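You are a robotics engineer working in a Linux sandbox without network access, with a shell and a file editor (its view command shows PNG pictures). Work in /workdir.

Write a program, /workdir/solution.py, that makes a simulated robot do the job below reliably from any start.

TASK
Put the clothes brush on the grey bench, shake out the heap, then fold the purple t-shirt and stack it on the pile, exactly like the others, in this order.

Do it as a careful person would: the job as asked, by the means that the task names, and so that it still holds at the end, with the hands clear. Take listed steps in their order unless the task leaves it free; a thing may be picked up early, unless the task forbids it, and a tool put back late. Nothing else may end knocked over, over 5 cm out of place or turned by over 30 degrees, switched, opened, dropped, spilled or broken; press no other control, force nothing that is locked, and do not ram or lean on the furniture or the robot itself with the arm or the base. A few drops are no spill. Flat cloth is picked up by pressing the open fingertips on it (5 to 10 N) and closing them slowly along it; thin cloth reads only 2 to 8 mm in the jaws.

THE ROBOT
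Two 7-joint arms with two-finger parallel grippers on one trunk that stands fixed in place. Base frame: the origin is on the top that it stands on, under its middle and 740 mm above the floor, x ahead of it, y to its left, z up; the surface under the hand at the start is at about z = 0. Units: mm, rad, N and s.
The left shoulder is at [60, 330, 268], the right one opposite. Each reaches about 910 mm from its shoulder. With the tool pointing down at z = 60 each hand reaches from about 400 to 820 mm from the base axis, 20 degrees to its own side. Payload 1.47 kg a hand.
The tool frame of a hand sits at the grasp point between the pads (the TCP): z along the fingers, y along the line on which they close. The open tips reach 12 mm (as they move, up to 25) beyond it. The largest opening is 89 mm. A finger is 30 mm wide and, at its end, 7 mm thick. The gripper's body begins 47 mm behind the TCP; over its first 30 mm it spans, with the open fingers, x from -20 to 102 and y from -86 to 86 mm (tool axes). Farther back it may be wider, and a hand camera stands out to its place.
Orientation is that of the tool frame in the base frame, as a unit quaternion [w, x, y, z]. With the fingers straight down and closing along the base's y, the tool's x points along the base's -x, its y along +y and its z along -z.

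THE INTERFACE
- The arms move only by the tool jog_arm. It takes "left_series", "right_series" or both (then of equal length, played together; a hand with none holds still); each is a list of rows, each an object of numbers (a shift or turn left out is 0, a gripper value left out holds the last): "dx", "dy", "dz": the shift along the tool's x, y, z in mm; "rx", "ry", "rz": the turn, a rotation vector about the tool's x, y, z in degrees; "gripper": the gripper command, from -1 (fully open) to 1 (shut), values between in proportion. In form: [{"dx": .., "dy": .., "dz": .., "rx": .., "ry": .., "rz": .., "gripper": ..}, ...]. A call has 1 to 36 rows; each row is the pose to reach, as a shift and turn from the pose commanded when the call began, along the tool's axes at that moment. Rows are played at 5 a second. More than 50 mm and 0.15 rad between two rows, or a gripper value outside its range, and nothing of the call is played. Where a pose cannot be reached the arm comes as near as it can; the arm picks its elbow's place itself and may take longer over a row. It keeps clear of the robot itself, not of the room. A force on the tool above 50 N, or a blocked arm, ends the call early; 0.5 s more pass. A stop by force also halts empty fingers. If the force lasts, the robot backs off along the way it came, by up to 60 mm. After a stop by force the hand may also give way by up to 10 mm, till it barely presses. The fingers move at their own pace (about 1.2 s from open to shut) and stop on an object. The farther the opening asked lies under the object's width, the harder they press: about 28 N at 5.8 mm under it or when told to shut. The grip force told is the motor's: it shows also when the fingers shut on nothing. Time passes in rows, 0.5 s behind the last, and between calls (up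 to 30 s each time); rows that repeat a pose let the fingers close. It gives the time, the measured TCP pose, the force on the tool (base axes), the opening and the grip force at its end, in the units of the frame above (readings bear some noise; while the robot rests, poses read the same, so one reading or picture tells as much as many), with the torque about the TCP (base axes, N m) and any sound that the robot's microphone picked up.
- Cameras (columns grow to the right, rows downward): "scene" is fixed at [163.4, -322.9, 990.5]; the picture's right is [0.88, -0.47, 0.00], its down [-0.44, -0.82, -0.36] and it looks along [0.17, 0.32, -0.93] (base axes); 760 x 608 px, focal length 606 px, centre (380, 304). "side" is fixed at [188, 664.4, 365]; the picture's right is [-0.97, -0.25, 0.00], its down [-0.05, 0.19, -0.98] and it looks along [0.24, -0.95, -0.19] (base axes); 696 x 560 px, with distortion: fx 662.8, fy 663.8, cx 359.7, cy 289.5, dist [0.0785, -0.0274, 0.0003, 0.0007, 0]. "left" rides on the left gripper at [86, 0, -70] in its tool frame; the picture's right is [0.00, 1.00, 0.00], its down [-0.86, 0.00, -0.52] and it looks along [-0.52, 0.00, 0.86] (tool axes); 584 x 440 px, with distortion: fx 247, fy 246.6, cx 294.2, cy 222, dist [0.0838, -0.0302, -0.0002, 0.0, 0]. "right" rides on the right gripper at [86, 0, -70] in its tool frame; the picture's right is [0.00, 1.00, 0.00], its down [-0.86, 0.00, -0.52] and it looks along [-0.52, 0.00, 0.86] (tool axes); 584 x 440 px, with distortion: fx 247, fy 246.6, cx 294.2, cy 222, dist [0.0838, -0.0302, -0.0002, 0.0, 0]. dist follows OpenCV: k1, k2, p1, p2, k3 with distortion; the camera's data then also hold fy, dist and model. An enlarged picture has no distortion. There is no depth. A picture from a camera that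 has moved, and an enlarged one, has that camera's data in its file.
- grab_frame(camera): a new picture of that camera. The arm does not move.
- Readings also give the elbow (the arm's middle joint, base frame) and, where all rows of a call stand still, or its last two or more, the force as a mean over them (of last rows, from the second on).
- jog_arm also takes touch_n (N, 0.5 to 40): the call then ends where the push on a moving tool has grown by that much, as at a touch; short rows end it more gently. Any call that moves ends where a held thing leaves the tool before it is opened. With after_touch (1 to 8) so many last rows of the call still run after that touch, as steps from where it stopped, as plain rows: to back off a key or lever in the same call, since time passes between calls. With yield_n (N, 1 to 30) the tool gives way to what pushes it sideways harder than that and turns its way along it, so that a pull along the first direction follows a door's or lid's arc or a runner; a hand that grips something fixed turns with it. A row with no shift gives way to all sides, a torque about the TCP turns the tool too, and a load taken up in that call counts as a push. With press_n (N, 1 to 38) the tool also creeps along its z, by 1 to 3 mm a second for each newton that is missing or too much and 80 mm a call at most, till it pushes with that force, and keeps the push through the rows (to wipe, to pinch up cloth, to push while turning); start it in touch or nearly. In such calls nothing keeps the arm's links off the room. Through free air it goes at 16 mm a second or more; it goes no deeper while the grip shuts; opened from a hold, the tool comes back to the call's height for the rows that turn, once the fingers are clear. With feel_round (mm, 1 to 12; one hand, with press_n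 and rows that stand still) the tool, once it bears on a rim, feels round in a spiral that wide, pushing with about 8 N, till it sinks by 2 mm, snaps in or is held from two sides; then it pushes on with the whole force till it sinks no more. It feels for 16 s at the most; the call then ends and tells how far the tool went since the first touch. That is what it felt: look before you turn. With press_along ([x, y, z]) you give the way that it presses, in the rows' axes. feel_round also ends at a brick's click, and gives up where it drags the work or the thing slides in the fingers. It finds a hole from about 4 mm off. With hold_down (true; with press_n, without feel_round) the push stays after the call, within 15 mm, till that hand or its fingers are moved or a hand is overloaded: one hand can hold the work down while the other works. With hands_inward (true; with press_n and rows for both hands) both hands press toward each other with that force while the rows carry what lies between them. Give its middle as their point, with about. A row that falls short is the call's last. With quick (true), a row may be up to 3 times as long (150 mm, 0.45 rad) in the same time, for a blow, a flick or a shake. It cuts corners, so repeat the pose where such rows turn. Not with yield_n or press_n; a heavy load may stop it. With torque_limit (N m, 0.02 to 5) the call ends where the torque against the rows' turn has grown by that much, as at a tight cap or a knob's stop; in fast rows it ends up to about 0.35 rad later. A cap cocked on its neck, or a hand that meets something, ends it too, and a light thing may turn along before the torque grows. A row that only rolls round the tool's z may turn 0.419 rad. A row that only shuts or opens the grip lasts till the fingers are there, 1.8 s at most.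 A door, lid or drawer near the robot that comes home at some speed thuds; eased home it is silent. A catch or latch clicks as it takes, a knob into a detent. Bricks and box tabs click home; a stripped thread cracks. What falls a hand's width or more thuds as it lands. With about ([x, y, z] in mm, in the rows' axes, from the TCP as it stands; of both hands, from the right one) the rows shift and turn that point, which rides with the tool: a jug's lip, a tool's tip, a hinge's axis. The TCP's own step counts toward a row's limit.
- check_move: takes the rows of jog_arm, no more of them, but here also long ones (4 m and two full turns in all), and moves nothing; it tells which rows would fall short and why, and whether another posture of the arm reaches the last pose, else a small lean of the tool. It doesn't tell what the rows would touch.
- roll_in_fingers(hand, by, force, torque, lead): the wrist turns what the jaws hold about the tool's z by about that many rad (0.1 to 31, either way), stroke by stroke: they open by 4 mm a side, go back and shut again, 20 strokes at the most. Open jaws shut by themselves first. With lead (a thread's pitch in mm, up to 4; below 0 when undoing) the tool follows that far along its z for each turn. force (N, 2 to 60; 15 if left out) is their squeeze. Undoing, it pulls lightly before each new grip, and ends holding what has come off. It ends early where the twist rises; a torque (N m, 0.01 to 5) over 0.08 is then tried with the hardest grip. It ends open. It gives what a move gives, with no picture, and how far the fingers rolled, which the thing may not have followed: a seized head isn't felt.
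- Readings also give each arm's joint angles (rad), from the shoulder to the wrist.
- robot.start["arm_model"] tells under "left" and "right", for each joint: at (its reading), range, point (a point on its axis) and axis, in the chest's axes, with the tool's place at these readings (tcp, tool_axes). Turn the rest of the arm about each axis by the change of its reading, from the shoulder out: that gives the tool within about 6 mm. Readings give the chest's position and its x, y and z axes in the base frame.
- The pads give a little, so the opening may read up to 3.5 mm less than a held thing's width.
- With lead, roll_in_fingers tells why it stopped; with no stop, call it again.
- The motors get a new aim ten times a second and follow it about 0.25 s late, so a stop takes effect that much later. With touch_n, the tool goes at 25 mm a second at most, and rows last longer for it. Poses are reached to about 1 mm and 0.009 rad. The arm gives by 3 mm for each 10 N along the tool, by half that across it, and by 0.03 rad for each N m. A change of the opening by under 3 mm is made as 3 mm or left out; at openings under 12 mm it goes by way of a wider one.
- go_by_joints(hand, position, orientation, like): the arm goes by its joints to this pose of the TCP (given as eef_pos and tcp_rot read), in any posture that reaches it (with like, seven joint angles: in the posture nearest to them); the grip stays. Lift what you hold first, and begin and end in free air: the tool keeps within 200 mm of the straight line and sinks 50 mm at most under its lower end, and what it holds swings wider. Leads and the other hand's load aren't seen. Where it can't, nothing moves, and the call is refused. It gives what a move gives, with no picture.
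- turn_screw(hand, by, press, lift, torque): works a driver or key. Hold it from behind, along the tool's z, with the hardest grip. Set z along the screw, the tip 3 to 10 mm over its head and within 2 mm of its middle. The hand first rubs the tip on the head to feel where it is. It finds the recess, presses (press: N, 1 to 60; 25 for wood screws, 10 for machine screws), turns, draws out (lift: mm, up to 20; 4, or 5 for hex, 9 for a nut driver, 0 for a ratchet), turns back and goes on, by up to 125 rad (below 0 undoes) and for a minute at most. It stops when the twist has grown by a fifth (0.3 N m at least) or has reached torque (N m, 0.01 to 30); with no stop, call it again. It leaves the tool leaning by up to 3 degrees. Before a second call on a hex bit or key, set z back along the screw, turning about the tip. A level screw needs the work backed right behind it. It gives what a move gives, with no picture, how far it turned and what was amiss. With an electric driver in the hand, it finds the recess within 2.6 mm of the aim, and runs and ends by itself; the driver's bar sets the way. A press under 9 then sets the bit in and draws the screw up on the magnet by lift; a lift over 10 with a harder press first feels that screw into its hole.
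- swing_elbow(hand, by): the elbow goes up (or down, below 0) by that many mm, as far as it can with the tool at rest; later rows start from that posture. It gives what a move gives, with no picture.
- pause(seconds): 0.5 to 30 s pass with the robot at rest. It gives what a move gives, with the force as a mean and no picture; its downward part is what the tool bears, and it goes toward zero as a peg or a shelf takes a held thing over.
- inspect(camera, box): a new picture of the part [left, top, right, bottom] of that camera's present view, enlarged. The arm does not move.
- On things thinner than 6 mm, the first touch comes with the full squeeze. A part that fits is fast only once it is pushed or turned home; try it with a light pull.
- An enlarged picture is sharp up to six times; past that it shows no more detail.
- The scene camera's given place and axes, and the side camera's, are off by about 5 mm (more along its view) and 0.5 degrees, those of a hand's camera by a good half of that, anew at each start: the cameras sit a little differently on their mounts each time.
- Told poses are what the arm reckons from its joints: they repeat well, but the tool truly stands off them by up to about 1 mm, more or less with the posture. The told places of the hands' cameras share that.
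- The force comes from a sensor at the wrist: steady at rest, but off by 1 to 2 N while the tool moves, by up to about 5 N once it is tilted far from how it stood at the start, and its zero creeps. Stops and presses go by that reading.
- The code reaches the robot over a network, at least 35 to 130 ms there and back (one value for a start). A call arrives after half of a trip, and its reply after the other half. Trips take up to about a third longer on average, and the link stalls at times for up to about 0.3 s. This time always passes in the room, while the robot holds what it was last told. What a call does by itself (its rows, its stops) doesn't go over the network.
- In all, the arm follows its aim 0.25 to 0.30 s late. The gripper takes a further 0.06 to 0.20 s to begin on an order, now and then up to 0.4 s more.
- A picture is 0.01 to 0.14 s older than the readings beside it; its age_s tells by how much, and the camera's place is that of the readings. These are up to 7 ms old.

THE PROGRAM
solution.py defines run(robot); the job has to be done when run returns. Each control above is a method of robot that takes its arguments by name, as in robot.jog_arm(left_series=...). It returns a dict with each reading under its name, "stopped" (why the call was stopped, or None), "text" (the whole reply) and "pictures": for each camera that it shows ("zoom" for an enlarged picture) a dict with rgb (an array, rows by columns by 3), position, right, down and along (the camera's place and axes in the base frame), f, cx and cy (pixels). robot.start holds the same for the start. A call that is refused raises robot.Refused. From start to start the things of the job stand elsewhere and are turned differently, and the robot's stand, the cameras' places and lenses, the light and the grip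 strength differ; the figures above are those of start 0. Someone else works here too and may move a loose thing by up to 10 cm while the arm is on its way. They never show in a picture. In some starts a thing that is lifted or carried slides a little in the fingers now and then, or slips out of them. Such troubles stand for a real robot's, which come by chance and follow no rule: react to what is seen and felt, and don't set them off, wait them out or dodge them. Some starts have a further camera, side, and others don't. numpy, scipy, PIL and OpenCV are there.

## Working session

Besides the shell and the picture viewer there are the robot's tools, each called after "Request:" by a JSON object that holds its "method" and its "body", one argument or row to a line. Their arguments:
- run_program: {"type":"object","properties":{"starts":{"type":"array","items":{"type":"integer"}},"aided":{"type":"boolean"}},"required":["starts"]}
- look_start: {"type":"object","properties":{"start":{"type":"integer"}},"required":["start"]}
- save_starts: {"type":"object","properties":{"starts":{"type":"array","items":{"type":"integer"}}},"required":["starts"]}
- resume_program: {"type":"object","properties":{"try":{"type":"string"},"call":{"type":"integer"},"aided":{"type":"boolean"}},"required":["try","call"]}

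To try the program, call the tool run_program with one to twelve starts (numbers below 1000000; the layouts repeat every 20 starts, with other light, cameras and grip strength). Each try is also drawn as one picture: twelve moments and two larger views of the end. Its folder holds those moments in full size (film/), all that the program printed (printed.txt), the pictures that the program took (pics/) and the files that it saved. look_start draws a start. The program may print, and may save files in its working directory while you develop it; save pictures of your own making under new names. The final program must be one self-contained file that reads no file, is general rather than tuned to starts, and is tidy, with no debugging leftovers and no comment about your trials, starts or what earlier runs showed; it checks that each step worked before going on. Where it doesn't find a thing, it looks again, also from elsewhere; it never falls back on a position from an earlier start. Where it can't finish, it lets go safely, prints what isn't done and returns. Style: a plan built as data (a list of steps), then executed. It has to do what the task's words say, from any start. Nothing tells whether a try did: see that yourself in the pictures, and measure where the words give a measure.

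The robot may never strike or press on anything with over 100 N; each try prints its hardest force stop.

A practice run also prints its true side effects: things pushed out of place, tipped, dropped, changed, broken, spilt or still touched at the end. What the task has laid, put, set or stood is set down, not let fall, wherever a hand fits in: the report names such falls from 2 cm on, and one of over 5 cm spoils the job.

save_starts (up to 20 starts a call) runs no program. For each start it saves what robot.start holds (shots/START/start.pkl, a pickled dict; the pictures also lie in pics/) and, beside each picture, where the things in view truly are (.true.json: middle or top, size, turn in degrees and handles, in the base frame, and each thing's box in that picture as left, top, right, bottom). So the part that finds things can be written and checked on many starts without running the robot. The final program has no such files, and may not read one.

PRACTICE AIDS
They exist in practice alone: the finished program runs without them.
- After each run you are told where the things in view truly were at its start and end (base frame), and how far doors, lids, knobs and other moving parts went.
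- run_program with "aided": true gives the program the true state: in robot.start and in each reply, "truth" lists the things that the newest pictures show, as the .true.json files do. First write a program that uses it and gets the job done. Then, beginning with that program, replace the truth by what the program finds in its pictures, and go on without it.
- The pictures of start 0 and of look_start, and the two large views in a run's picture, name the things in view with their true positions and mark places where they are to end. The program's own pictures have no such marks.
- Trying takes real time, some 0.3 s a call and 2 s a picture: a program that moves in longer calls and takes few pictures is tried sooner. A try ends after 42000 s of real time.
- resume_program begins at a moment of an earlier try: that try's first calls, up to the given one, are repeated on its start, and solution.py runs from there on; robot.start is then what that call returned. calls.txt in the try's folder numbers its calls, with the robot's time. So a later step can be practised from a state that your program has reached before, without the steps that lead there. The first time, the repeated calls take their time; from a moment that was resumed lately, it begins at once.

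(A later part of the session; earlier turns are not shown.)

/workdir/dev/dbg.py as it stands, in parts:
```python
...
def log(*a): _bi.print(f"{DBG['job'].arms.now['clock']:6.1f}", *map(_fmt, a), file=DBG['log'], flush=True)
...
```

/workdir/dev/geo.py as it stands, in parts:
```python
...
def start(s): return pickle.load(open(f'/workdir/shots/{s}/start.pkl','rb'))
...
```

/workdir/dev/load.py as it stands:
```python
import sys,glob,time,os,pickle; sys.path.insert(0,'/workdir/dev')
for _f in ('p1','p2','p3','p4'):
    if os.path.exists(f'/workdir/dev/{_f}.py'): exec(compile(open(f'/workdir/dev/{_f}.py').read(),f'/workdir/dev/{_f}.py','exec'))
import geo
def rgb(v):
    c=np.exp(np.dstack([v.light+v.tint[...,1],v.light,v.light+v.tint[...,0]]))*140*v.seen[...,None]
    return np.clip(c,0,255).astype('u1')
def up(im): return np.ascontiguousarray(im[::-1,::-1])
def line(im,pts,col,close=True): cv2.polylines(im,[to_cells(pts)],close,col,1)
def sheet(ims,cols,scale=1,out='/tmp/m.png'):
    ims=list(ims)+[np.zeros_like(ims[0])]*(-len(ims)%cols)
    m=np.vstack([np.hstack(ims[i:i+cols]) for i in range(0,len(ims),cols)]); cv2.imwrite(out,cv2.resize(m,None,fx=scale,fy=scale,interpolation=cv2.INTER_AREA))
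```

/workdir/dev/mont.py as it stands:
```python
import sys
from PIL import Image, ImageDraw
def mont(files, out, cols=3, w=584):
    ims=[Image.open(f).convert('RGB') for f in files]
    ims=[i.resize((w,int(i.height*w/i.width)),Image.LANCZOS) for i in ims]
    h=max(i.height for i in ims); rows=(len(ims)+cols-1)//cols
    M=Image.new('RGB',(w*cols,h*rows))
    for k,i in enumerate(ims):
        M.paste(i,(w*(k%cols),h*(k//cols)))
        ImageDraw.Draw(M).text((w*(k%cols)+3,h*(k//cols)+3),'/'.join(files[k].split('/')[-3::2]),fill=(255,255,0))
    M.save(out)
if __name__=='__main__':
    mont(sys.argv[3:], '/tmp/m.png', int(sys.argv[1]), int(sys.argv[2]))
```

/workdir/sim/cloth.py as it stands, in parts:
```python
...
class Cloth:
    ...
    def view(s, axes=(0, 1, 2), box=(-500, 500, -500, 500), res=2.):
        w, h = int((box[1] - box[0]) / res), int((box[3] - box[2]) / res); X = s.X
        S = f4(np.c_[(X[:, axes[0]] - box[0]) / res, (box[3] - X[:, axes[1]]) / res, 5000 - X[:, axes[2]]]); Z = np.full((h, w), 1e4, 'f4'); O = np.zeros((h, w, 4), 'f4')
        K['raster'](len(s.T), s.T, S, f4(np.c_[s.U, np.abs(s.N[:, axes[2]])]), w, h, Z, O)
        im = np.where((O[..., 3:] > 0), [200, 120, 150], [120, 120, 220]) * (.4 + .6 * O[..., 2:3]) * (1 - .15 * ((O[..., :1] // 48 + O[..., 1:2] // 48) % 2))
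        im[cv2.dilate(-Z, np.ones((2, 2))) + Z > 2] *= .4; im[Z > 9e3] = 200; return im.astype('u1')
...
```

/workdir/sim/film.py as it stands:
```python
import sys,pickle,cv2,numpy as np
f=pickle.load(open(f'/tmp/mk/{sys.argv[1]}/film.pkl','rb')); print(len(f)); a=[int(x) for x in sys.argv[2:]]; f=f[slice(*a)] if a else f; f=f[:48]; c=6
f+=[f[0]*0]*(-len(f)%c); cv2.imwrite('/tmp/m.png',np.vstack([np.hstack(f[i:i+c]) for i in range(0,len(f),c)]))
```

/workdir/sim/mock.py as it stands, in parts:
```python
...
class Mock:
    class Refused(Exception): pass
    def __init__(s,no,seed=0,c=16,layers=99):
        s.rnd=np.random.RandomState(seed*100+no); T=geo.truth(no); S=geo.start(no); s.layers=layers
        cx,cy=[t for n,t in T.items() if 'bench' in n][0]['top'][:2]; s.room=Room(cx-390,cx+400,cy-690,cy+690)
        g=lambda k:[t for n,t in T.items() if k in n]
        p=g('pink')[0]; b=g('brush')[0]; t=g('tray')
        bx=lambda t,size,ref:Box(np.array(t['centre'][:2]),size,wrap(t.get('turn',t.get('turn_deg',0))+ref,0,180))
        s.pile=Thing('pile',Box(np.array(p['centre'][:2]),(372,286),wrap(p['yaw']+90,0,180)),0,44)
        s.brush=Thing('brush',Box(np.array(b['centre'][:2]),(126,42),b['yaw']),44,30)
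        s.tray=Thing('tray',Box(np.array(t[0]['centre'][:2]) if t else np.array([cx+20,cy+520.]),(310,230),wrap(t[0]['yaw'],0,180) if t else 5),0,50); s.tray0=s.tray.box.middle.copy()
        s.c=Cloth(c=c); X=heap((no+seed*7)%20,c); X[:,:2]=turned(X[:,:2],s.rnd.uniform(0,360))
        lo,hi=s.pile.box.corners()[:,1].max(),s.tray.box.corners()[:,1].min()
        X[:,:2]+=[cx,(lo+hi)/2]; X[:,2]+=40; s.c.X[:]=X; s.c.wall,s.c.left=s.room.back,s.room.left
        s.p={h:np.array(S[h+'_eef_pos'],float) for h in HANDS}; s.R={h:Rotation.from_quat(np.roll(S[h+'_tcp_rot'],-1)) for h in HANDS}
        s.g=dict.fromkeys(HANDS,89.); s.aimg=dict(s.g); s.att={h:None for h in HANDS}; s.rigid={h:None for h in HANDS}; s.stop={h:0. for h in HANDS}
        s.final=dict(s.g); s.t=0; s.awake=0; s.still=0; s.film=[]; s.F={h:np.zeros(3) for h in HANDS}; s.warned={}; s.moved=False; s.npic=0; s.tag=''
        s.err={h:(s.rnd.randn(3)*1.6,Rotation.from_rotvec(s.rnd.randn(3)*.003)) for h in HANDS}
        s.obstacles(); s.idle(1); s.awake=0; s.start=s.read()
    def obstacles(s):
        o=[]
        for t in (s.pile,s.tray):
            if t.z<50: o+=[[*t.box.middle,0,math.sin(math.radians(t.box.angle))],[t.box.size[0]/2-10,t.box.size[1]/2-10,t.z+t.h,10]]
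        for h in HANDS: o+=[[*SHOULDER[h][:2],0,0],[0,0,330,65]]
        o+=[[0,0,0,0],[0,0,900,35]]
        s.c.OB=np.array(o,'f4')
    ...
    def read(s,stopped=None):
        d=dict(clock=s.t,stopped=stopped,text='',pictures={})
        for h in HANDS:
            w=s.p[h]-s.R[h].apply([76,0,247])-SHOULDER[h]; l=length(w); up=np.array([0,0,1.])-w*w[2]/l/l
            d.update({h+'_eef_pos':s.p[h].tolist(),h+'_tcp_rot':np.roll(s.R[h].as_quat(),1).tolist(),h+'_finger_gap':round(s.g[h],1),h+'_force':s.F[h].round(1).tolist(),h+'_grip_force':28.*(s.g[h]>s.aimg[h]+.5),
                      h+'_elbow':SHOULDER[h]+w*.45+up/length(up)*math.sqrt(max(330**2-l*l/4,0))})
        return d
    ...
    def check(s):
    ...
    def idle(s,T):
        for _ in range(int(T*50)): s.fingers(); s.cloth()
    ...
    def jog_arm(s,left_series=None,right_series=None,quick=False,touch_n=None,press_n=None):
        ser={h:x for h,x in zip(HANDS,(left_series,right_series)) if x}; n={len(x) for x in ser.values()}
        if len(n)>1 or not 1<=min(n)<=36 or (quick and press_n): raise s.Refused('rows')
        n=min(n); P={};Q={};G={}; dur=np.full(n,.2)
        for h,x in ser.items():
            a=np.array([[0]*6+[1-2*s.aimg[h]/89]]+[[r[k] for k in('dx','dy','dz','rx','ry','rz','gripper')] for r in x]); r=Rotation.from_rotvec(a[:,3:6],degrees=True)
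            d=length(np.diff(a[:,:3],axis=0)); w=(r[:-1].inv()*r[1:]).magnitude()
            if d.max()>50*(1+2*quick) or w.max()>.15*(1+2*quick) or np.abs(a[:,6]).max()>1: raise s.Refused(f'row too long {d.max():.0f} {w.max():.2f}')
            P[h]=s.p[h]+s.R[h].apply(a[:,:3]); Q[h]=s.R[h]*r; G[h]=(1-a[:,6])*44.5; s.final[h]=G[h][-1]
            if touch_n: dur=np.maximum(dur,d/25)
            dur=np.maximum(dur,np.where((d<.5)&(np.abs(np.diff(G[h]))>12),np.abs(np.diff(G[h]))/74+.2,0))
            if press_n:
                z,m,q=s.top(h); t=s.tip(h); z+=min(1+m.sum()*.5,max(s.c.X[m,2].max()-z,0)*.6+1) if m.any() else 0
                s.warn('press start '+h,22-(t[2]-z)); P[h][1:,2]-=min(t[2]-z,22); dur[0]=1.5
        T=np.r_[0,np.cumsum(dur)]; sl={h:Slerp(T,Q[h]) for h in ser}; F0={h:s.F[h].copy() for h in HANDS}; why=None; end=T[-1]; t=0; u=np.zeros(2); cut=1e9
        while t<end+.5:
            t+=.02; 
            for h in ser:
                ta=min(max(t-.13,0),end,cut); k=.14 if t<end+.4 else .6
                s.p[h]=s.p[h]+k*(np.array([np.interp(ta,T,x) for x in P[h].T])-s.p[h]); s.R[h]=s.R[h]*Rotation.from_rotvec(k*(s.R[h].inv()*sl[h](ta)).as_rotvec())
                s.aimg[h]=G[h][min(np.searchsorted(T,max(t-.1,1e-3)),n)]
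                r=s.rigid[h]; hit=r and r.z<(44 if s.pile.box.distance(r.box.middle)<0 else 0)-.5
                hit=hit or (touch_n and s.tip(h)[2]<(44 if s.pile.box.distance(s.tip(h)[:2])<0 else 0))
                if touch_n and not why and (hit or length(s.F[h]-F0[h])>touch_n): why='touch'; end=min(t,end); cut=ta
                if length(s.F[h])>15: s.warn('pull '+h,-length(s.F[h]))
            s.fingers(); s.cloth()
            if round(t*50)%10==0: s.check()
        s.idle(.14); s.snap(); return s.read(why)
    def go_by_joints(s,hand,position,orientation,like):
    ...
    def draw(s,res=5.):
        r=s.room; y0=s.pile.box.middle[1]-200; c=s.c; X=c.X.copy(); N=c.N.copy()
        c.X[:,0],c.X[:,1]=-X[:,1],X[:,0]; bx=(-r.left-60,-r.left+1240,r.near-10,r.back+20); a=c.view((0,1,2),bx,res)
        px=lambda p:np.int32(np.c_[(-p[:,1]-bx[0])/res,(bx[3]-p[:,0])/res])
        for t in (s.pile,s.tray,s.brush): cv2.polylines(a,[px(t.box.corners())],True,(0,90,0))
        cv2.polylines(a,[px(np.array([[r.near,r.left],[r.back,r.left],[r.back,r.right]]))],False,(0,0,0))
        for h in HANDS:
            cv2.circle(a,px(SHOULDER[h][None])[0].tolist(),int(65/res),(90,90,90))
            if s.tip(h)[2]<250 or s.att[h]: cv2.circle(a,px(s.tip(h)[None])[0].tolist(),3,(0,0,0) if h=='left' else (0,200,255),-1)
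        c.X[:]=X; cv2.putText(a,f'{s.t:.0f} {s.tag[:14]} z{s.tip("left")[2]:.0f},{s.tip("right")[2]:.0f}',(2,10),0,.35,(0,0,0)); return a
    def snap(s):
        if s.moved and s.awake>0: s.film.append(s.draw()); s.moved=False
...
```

View /tmp/m.png

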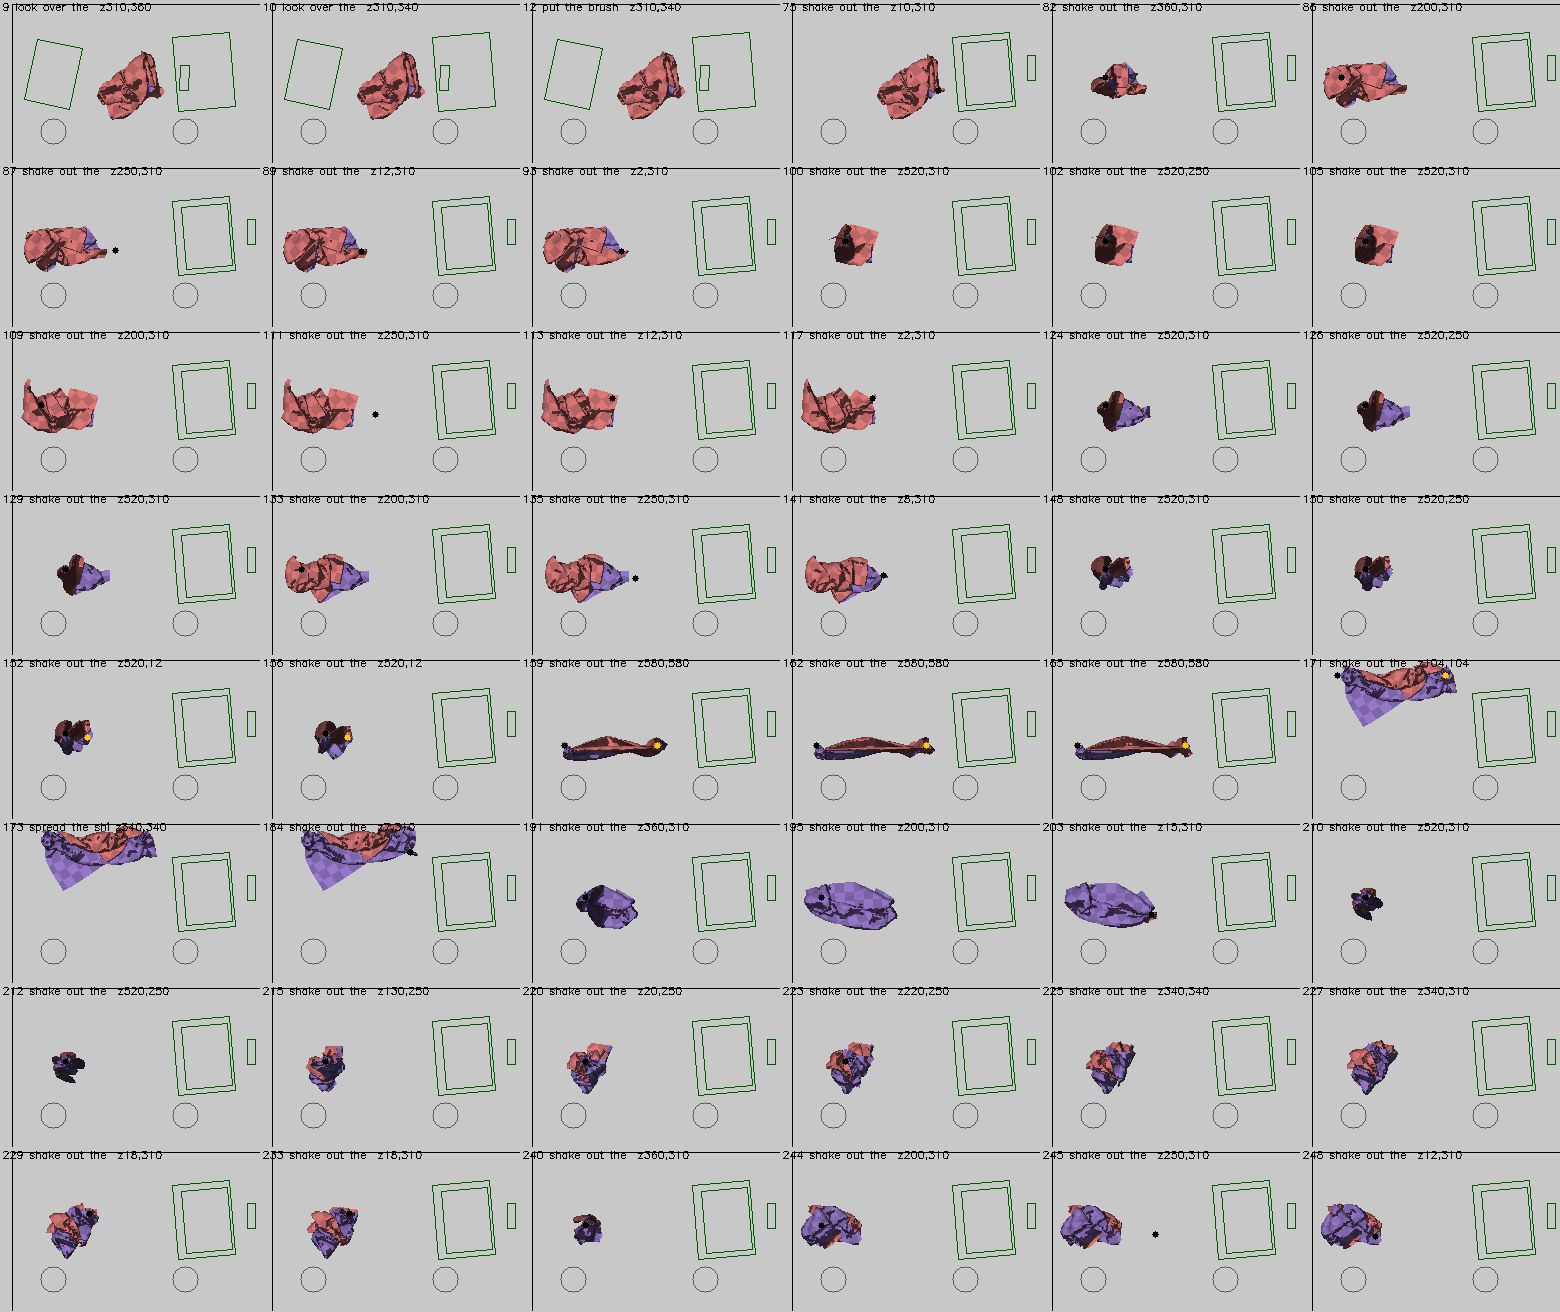

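```bash
cd /workdir; python3 - <<'EOF'
s=open('sim/mock.py').read()
s=s.replace("""        c.X[:]=X; cv2.putText(a,""","""        if X[:,2].max()>200 and res>4:
            m=-X[:,1].mean(); b=c.view((0,2,1),(m-400,m+400,-20,900),7.); a[-b.shape[0]:,-b.shape[1]:]=b
        c.X[:]=X; cv2.putText(a,""")
s=s.replace("s.obstacles(); s.idle(1); s.awake=0;","s.obstacles(); s.idle(1); s.awake=0; s.still=99;")
s=s.replace("""            if round(t*50)%10==0: s.check()""","""            if round(t*50)%10==0: s.check()
            if s.fine and round(t*50)%s.fine==0: s.snap()""").replace("c=16,layers=99):","c=16,layers=99,fine=0):\n        s.fine=fine")
open('sim/mock.py','w').write(s)
EOF
timeout 550 python3 sim/mock.py 3 lim=42 fine=40;  python3 sim/film.py 3 6 54
```

```text
3 FAIL edges [65, 625, -98, 611] neck [53.0, 713.0] z 1..532 tray 768 awake 47s t 124 pics 14 39s {'shelf left': (-11, 100, 'shake out the heap')}
    limit
64
```

View /tmp/m.png

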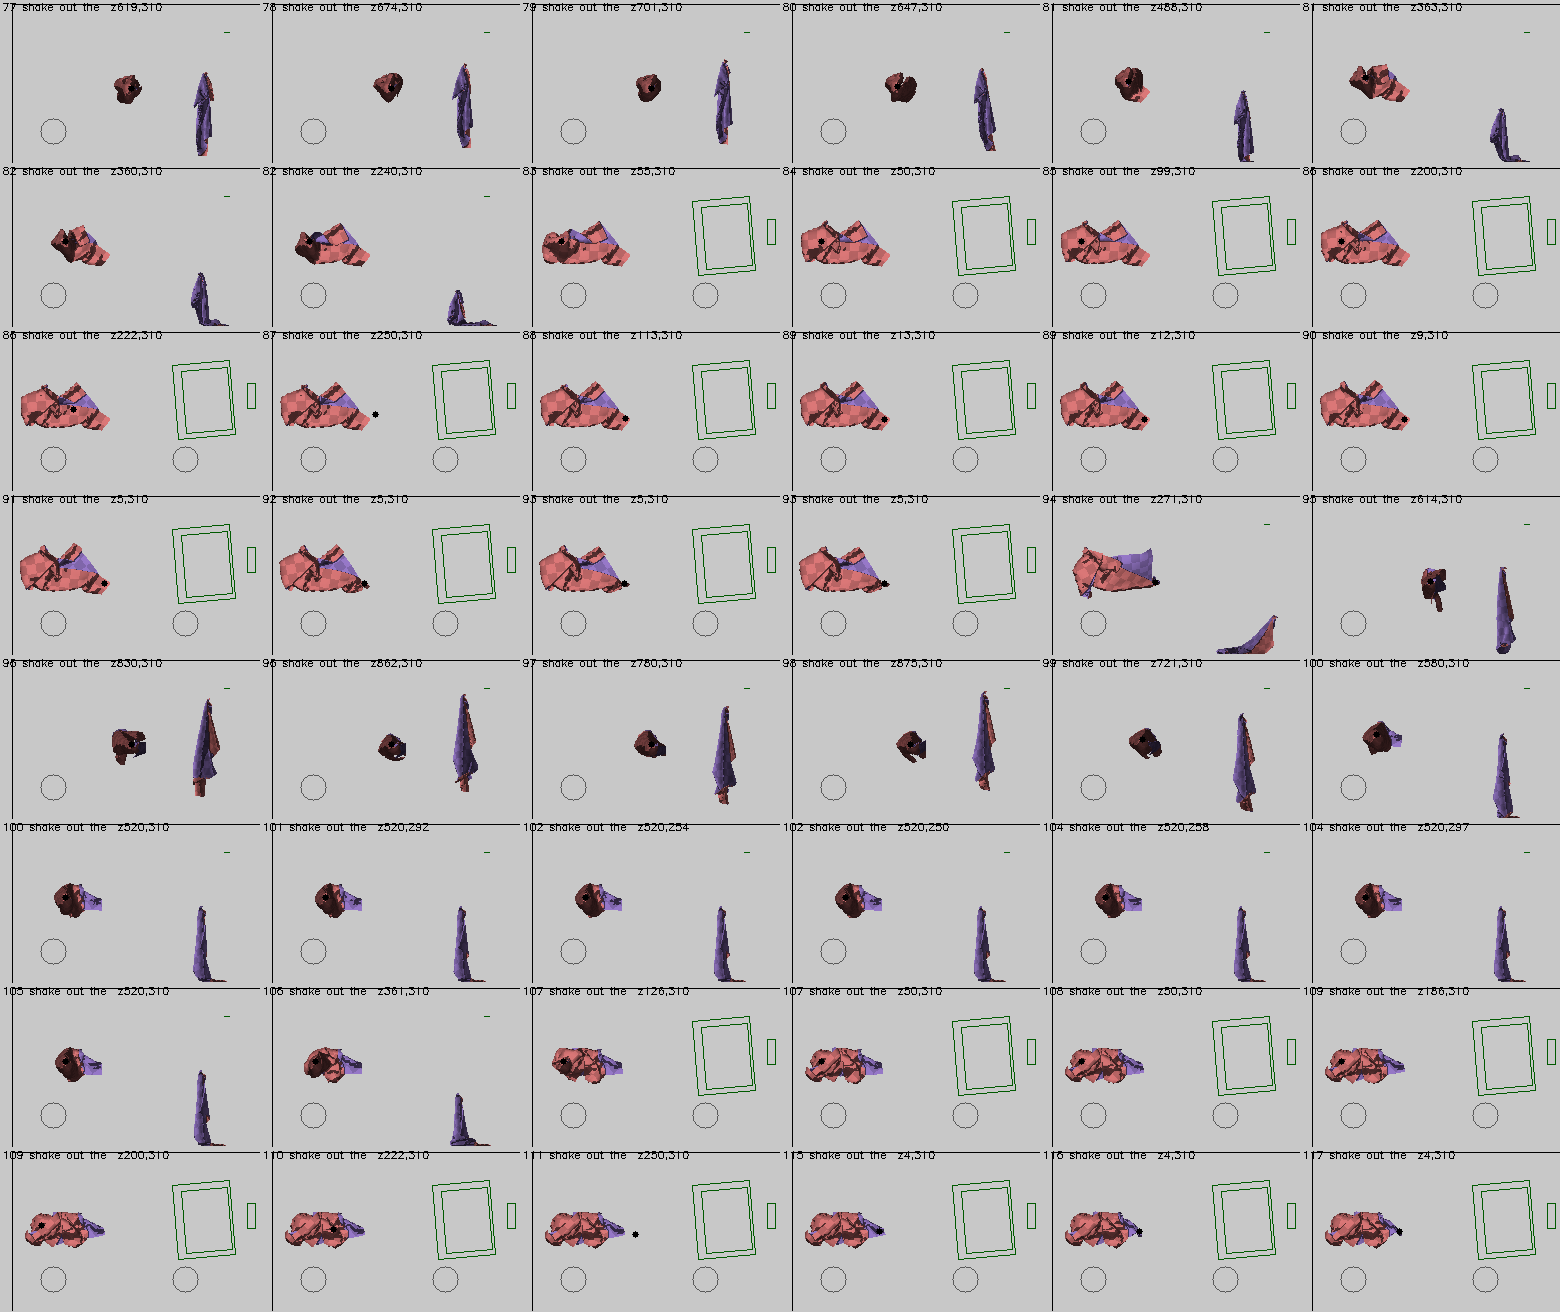

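```bash
cd /workdir; cat dev/e4.py | sed -n 60,140p | cut -c1-260; python3 dev/mont.py 4 390 runs/006_start3/pics/118_left.png runs/006_start6/pics/093_scene.png runs/006_start7/pics/097_scene.png runs/006_start18/pics/094_scene.png $(ls runs/006_start6/pics/*scene.png | tail -9 | head -8) $(ls runs/006_start3/pics/*side.png | tail -4)
```

```text
        R = tool(pick_heading(h, p, math.degrees(math.atan2(axis[1], axis[0]))))
        b.move(**{h: ([*p, 75], R)}, grip=gap(g0), **fast)
        P = lambda g, c=0.8: np.array([*p, ext(g) + c])
        down_ = [(P(g0, c), R, gap(g0)) for c in (25, 10, 3)]
        n = math.ceil(g0 / 11)
        if style == 'B':
            b.play({h: down_}, 'down')
            b.play({h: [(b.pos(h), R, gap(g0 * (1 - i / n))) for i in (0, 0, *range(1, n + 1), n)]}, 'pinch', press_n=6.)
        else:
            b.play({h: down_ + [(P(g0), R, gap(g0))] + [(P(g0 * (1 - max(0, i - .7) / n)), R, gap(g0 * (1 - i / n))) for i in range(1, n + 1)] + [(P(0, 1.5), R, 1.), (P(0, 2), R, 1.)]}, 'pinch')
        b.play({h: [(np.array([*p, z]), R, 1.) for z in (32, 45, 80)]}, 'lift')
        return b.last[h + '_finger_gap'] > 0.7
    def pick_tip(h, guess, d):
        for k in range(2):
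            hd = radial(h, guess); u = np.array([math.cos(math.radians(hd)), math.sin(math.radians(hd))])
            q = guess - u * 90 + unit(d) * 30
            b.move(**{h: ([*q, 250], tool(hd, 15))}, grip=gap(75), **fast)
            tip, into = tip_of(purple(b.pic(h)), d); log('tip', tip.round(), into.round(2))
            if pinch(h, tip + into * (25 + 12 * k), into): return tip
            guess = tip
        raise SystemExit
    def hang(z, y, tilt):
        p = [min(cx - 10, 270), y, z]; R = tool(radial('left', p), tilt)
        b.move(left=([p[0], p[1], z * .55], tool(radial('left', p), tilt * .3)), **fast)
        b.move(left=(p, R), **fast)
        b.play({'left': [(np.array(p) + [0, 0, dz], R, None) for dz in (-110, -110, 0, 0, 0)]}, 'shake', quick=True)
        b.pic('side'); return np.array(p)
    def line(h, pts, step=45., grip=None):
        path = []; p0, R0 = b.pos(h), b.rot(h)
        for p, R in pts:
            p = np.array(p, float); rv = Rot.from_matrix(R0.T @ R).as_rotvec(); n = math.ceil(max(np.linalg.norm(p - p0) / step, np.linalg.norm(rv) / .13))
            path += [(p0 + (p - p0) * i / n, R0 @ Rot.from_rotvec(rv * i / n).as_matrix(), grip) for i in range(1, n + 1)]; p0, R0 = p, R
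        b.play({h: path}, 'line')
    c = heap['centre']; yt = max(cy + 90, -60); X = 330
    b.move(left=([c[0], c[1], 230], tool(-30)), **fast); b.move(left=[c[0], c[1], heap['top_z'] - 40], step=45)
    b.play({'left': [(b.pos('left') + [0, 0, .3 * i], b.rot('left'), gap(max(0, 89 - 14 * i))) for i in range(1, 10)]}, 'close')
    p = hang(700, yt - 30, 60)
    line('left', [([X, yt + 400, 220], tool(0, 15)), ([X, yt + 440, 70], tool(0))])
    b.grip(gap(70), 'left'); b.move(left=b.pos('left') + [0, 0, 200], **fast); b.pic('scene')
    guess = np.array([X - 30, yt + 150.])
    for cycle in range(3):
        pick_tip('left', guess, [0, -1])
        p = hang(900, yt, 88)
        line('left', [([X, yt + 340, 540], tool(0, 45))])
        b.move(right=([280, yt - 130, 250], tool(50, 15)), grip=gap(75), **fast)
        pts = purple(b.pic('right')); b.pic('side')
        tip, into = tip_of(pts, [0, -1]); L = np.linalg.norm(tip - b.pos('left')[:2]) + 540; log('rope', L, tip)
        if L > 830 or cycle == 1: break
        b.move(right=RR, **fast)
        line('left', [([X, yt + 440, 250], tool(0, 15)), ([X, yt + 440, 70], tool(0))])
        b.grip(gap(70), 'left'); b.move(left=b.pos('left') + [0, 0, 200], **fast); guess = tip
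    if not pinch('right', tip + into * 25, into): pick_tip('right', tip, [0, -1])
    yc = cy + 315; X0 = min(cx - 20, 260)
    def both(x, z, w, tilt, **kw): b.move(**{h: ([x, yc + SG[h] * w / 2, z], tool(0, tilt)) for h in SG}, **kw)
    def stretch(w0):
        both(X0, 620, w0, 50, **fast)
        b.move(**{h: b.pos(h) + [0, SG[h] * 120, 0] for h in SG}, step=5, kw=dict(touch_n=2.5))
        w = b.pos('left')[1] - b.pos('right')[1]; log('WIDTH', w); b.pic('scene'); b.pic('side'); return w
    w = stretch(min(L, 900) - 170)
    both(X0 - 40, 580, w - 15, 50); both(X0 + 280, 200, w - 15, 25)
    r = robot.grab_frame(camera='scene'); C = np.array(thing(r, 'purple')['own_corners']); log(C.tolist()); b.pic('side')
    held = {h: int(np.argmin(np.linalg.norm(C - b.pos(h), axis=1))) for h in SG}; log('held', held)
    hs = [h for h in SG if held[h] >= 2]
    if len(hs) != 1: return
    h = hs[0]; s1 = C[5 - held[h]]
    b.move(**{h: ([X0 + 300, b.pos(h)[1] * .8 + yc * .2, 70], tool(0, 0))}); b.grip(gap(70), h); b.move(**{h: b.pos(h) + [0, 0, 200]}, **fast)
    pick_tip(h, s1[:2], [-1, 0])
    w = stretch(520)
    both(X0 - 60, 620, w - 10, 50); both(cx + 300, 130, w - 10, 20); both(cx + 335, 40, w - 10, 20); b.pic('scene'); b.pic('side')
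    b.grip(gap(50), 'left', 'right')
    b.move(**{h: ([330, yc + SG[h] * 300, 380], tool(0, 25)) for h in SG}, grip=-1, **fast)
    for cam in ('scene', 'left', 'right', 'side'): b.pic(cam)
```

View /tmp/m.png

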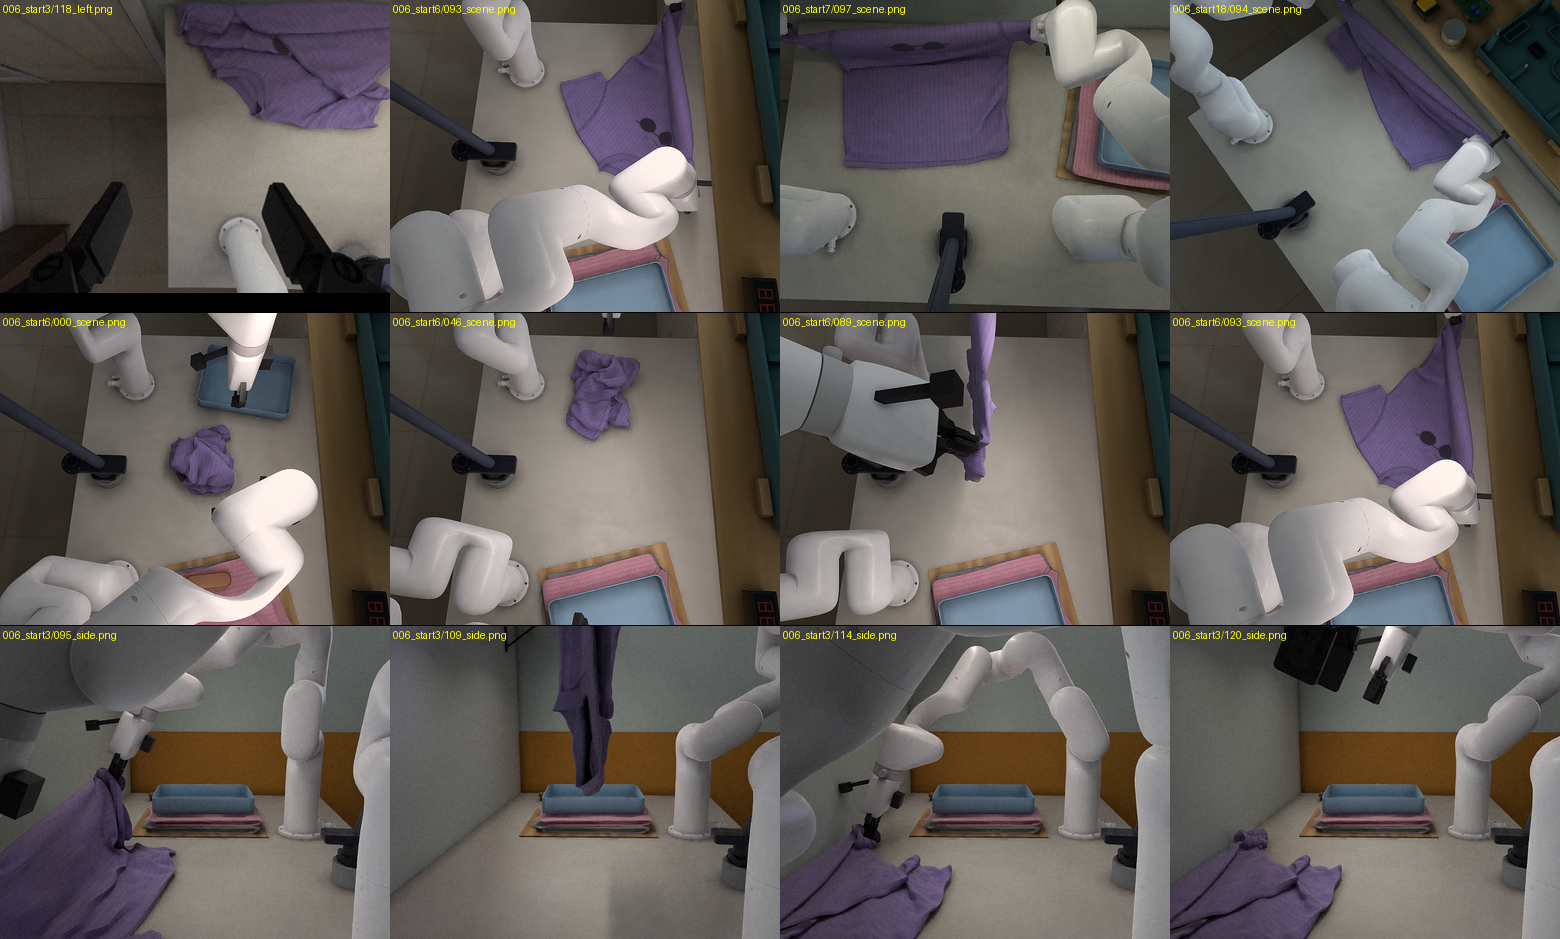

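```bash
cd /workdir
for s in 3 6 7 18; do echo == $s; grep -B1 -E "WIDTH|rope" runs/006_start$s/log.txt | cut -c1-260; done; python3 -c "
import sys; sys.path.insert(0,'dev'); import geo
for s in range(20): print(s,[round(v) for v in geo.start(s)['pictures']['scene']['position']],end='; ')"; grep -E "pinch|lift" runs/006_start{6,7}/log.txt | cut -c1-230
```

```text
== 3
pic side ([[350.0, 278.0, 521.0], [351.0, 279.0, 538.0], [289.0, 204.0, 14.0], [250.0, 281.0, 1.0]], [321.0, 142.0, 2.0], 0.12)
rope 727.6043855023029 [255.23716522 107.3075591 ]
--
pic side ([[277.0, 103.0, 2.0], [307.0, 139.0, 2.0], [393.0, 302.0, 101.0], [391.0, 238.0, 261.0]], [372.0, 294.0, 484.0], 0.1)
rope 731.7799589991814 [260.56355454 101.60623058]
--
[3546s clk 154.1] move stop=stopped in row 4 (left hand): the force on the tool changed by as much as was asked; the commanded pose now lies on the row's line, as far along as the tool got | l [260.9, 452.0, 621.0] F[1.3, -3.7, 0.1] gap 4.4 g27.7 | r [261.6, -
WIDTH 582.5
--
[3988s clk 181.8] move stop=stopped in row 19 (left hand): the force on the tool changed by as much as was asked; the commanded pose now lies on the row's line, as far along as the tool got | l [261.0, 503.6, 619.2] F[0.7, -1.6, -0.6] gap 4.8 g18.7 | r [261.6,
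WIDTH 683.6
== 6
pic side ([[309.0, 277.0, 16.0], [377.0, 83.0, 2.0], [256.0, 65.0, 1.0], [356.0, 278.0, 524.0]], [325.0, 230.0, 163.0], 0.13)
rope 771.5290024483566 [265.06241404  57.03191455]
--
pic side ([[369.0, 305.0, 284.0], [386.0, 294.0, 434.0], [365.0, 170.0, 1.0], [220.0, 149.0, 6.0]], [283.0, 186.0, 2.0], 0.11)
rope 731.4585510581808 [203.98279163 136.29712464]
--
[3663s clk 151.1] move stop=stopped in row 7 (right hand): the force on the tool changed by as much as was asked; the commanded pose now lies on the row's line, as far along as the tool got | l [259.2, 465.9, 620.4] F[0.2, -2.6, -1.1] gap 5.6 g20.9 | r [260.6,
WIDTH 605.7
== 7
pic side ([[368.0, 214.0, 152.0], [360.0, 274.0, 516.0], [329.0, 165.0, 31.0], [279.0, 19.0, 7.0]], [309.0, 182.0, 11.0], 0.14)
rope 813.7958465133811 [298.91087344   8.09787477]
--
pic side ([[394.0, 184.0, 30.0], [371.0, 28.0, 2.0], [249.0, 67.0, 7.0], [346.0, 278.0, 524.0]], [383.0, 217.0, 164.0], 0.15)
rope 781.8284104101796 [225.79724005  61.03059611]
--
[3734s clk 160.1] move stop=stopped in row 8 (right hand): the force on the tool changed by as much as was asked; the commanded pose now lies on the row's line, as far along as the tool got | l [225.1, 447.7, 620.9] F[0.2, -2.6, -0.4] gap 4.3 g20.9 | r [225.0,
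WIDTH 671.4
== 18
pic side ([[363.0, 289.0, 546.0], [354.0, 321.0, 488.0], [313.0, 144.0, 8.0], [327.0, 305.0, 41.0]], [221.0, 166.0, 2.0], 0.11)
rope 722.6031148693052 [246.98102187 117.50465222]
--
pic side ([[267.0, 36.0, 8.0], [325.0, 209.0, 1.0], [368.0, 338.0, 250.0], [410.0, 223.0, 113.0]], [360.0, 274.0, 489.0], 0.11)
rope 782.8627782542185 [271.28365141  43.41746014]
--
[3302s clk 141.8] move stop=stopped in row 8 (left hand): the force on the tool changed by as much as was asked; the commanded pose now lies on the row's line, as far along as the tool got | l [260.4, 446.6, 619.7] F[0.1, -2.4, -1.0] gap 4.0 g25.8 | r [258.3, 
WIDTH 671.1
--
[3827s clk 171.6] move stop=stopped in row 3 (right hand): the held thing left the tool; the commanded pose is now the measured one | l [255.9, 382.6, 620.4] F[-0.3, -0.1, -2.3] gap 4.0 g21.7 | r [259.5, -159.1, 620.5] F[0.8, -1.6, -0.5] gap 0.0 g7.1
WIDTH 541.7
0 [163, -323, 990]; 1 [100, -258, 1346]; 2 [188, -122, 1025]; 3 [266, -124, 1073]; 4 [123, -18, 1067]; 5 [42, -73, 1414]; 6 [292, -298, 1007]; 7 [18, -52, 1034]; 8 [147, -45, 1060]; 9 [250, -144, 1040]; 10 [34, -169, 995]; 11 [185, 168, 1093]; 12 [107, -233, 1024]; 13 [141, -239, 1027]; 14 [188, -405, 1094]; 15 [-15, -59, 1010]; 16 [132, 124, 1083]; 17 [369, -149, 1043]; 18 [108, -237, 1382]; 19 [281, -385, 1019]; runs/006_start6/log.txt:[2354s clk 101.9] pinch stop=None | l [296.2, 147.6, 29.0] F[0.8, -0.6, 6.8] gap 6.8 g5.7 | r [300.3, -449.7, 329.8] F[0.2, -0.3, 0.3] gap 88.8 g0.1
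runs/006_start6/log.txt:[2415s clk 103.1] lift stop=None | l [290.9, 149.5, 77.6] F[-0.1, -0.2, 0.0] gap 6.4 g5.9 | r [300.4, -449.7, 329.7] F[0.2, -0.3, 0.2] gap 88.8 g0.1
runs/006_start6/log.txt:[3160s clk 128.1] pinch stop=None | l [364.4, 75.5, 30.9] F[-2.1, -0.4, 10.0] gap 6.8 g24.2 | r [299.1, -450.2, 330.1] F[0.2, 0.3, -0.1] gap 74.8 g0.1
runs/006_start6/log.txt:[3199s clk 129.3] lift stop=None | l [363.2, 79.2, 75.5] F[0.1, 0.0, 0.0] gap 6.4 g22.8 | r [299.1, -450.2, 330.0] F[0.0, 0.2, -0.1] gap 74.8 g0.0
runs/006_start6/log.txt:[3573s clk 145.2] pinch stop=None | l [331.5, 279.1, 539.4] F[-0.2, 0.0, -1.3] gap 5.6 g21.1 | r [191.1, 159.9, 28.5] F[1.5, 0.9, 4.7] gap 3.2 g25.0
runs/006_start6/log.txt:[3593s clk 146.4] lift stop=None | l [331.5, 279.1, 539.3] F[-0.4, 0.0, -1.2] gap 5.6 g20.3 | r [189.0, 154.3, 77.4] F[0.4, 0.2, 0.1] gap 3.2 g24.8
runs/006_start7/log.txt:[2229s clk 105.8] pinch stop=None | l [328.5, -59.2, 28.8] F[-1.4, 0.4, 6.8] gap 6.5 g10.5 | r [300.2, -450.7, 330.7] F[0.4, 0.8, -0.2] gap 88.7 g0.1
runs/006_start7/log.txt:[2323s clk 107.8] lift stop=None | l [328.0, -56.7, 77.2] F[0.1, -0.1, -0.2] gap 5.9 g10.0 | r [300.2, -450.7, 330.6] F[0.4, 0.7, -0.3] gap 88.7 g0.0
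runs/006_start7/log.txt:[3154s clk 133.9] pinch stop=None | l [300.2, 34.2, 26.9] F[-0.5, 0.0, 7.9] gap 4.7 g21.1 | r [300.7, -450.8, 327.7] F[0.4, 0.8, -0.4] gap 74.7 g0.0
runs/006_start7/log.txt:[3196s clk 135.1] lift stop=None | l [297.6, 34.8, 77.3] F[0.1, -0.3, -0.3] gap 4.7 g21.8 | r [300.8, -450.8, 327.7] F[0.4, 0.6, -0.4] gap 74.7 g0.1
runs/006_start7/log.txt:[3621s clk 153.8] pinch stop=None | l [329.8, 279.3, 538.9] F[0.0, 0.1, -0.5] gap 4.3 g21.0 | r [233.5, 86.7, 26.7] F[-0.8, 0.6, 5.7] gap 4.7 g20.5
runs/006_start7/log.txt:[3644s clk 155.1] lift stop=None | l [329.9, 279.3, 538.8] F[0.0, 0.0, -0.9] gap 4.3 g21.2 | r [233.1, 83.4, 76.7] F[0.0, 0.4, 0.0] gap 4.3 g20.2
```

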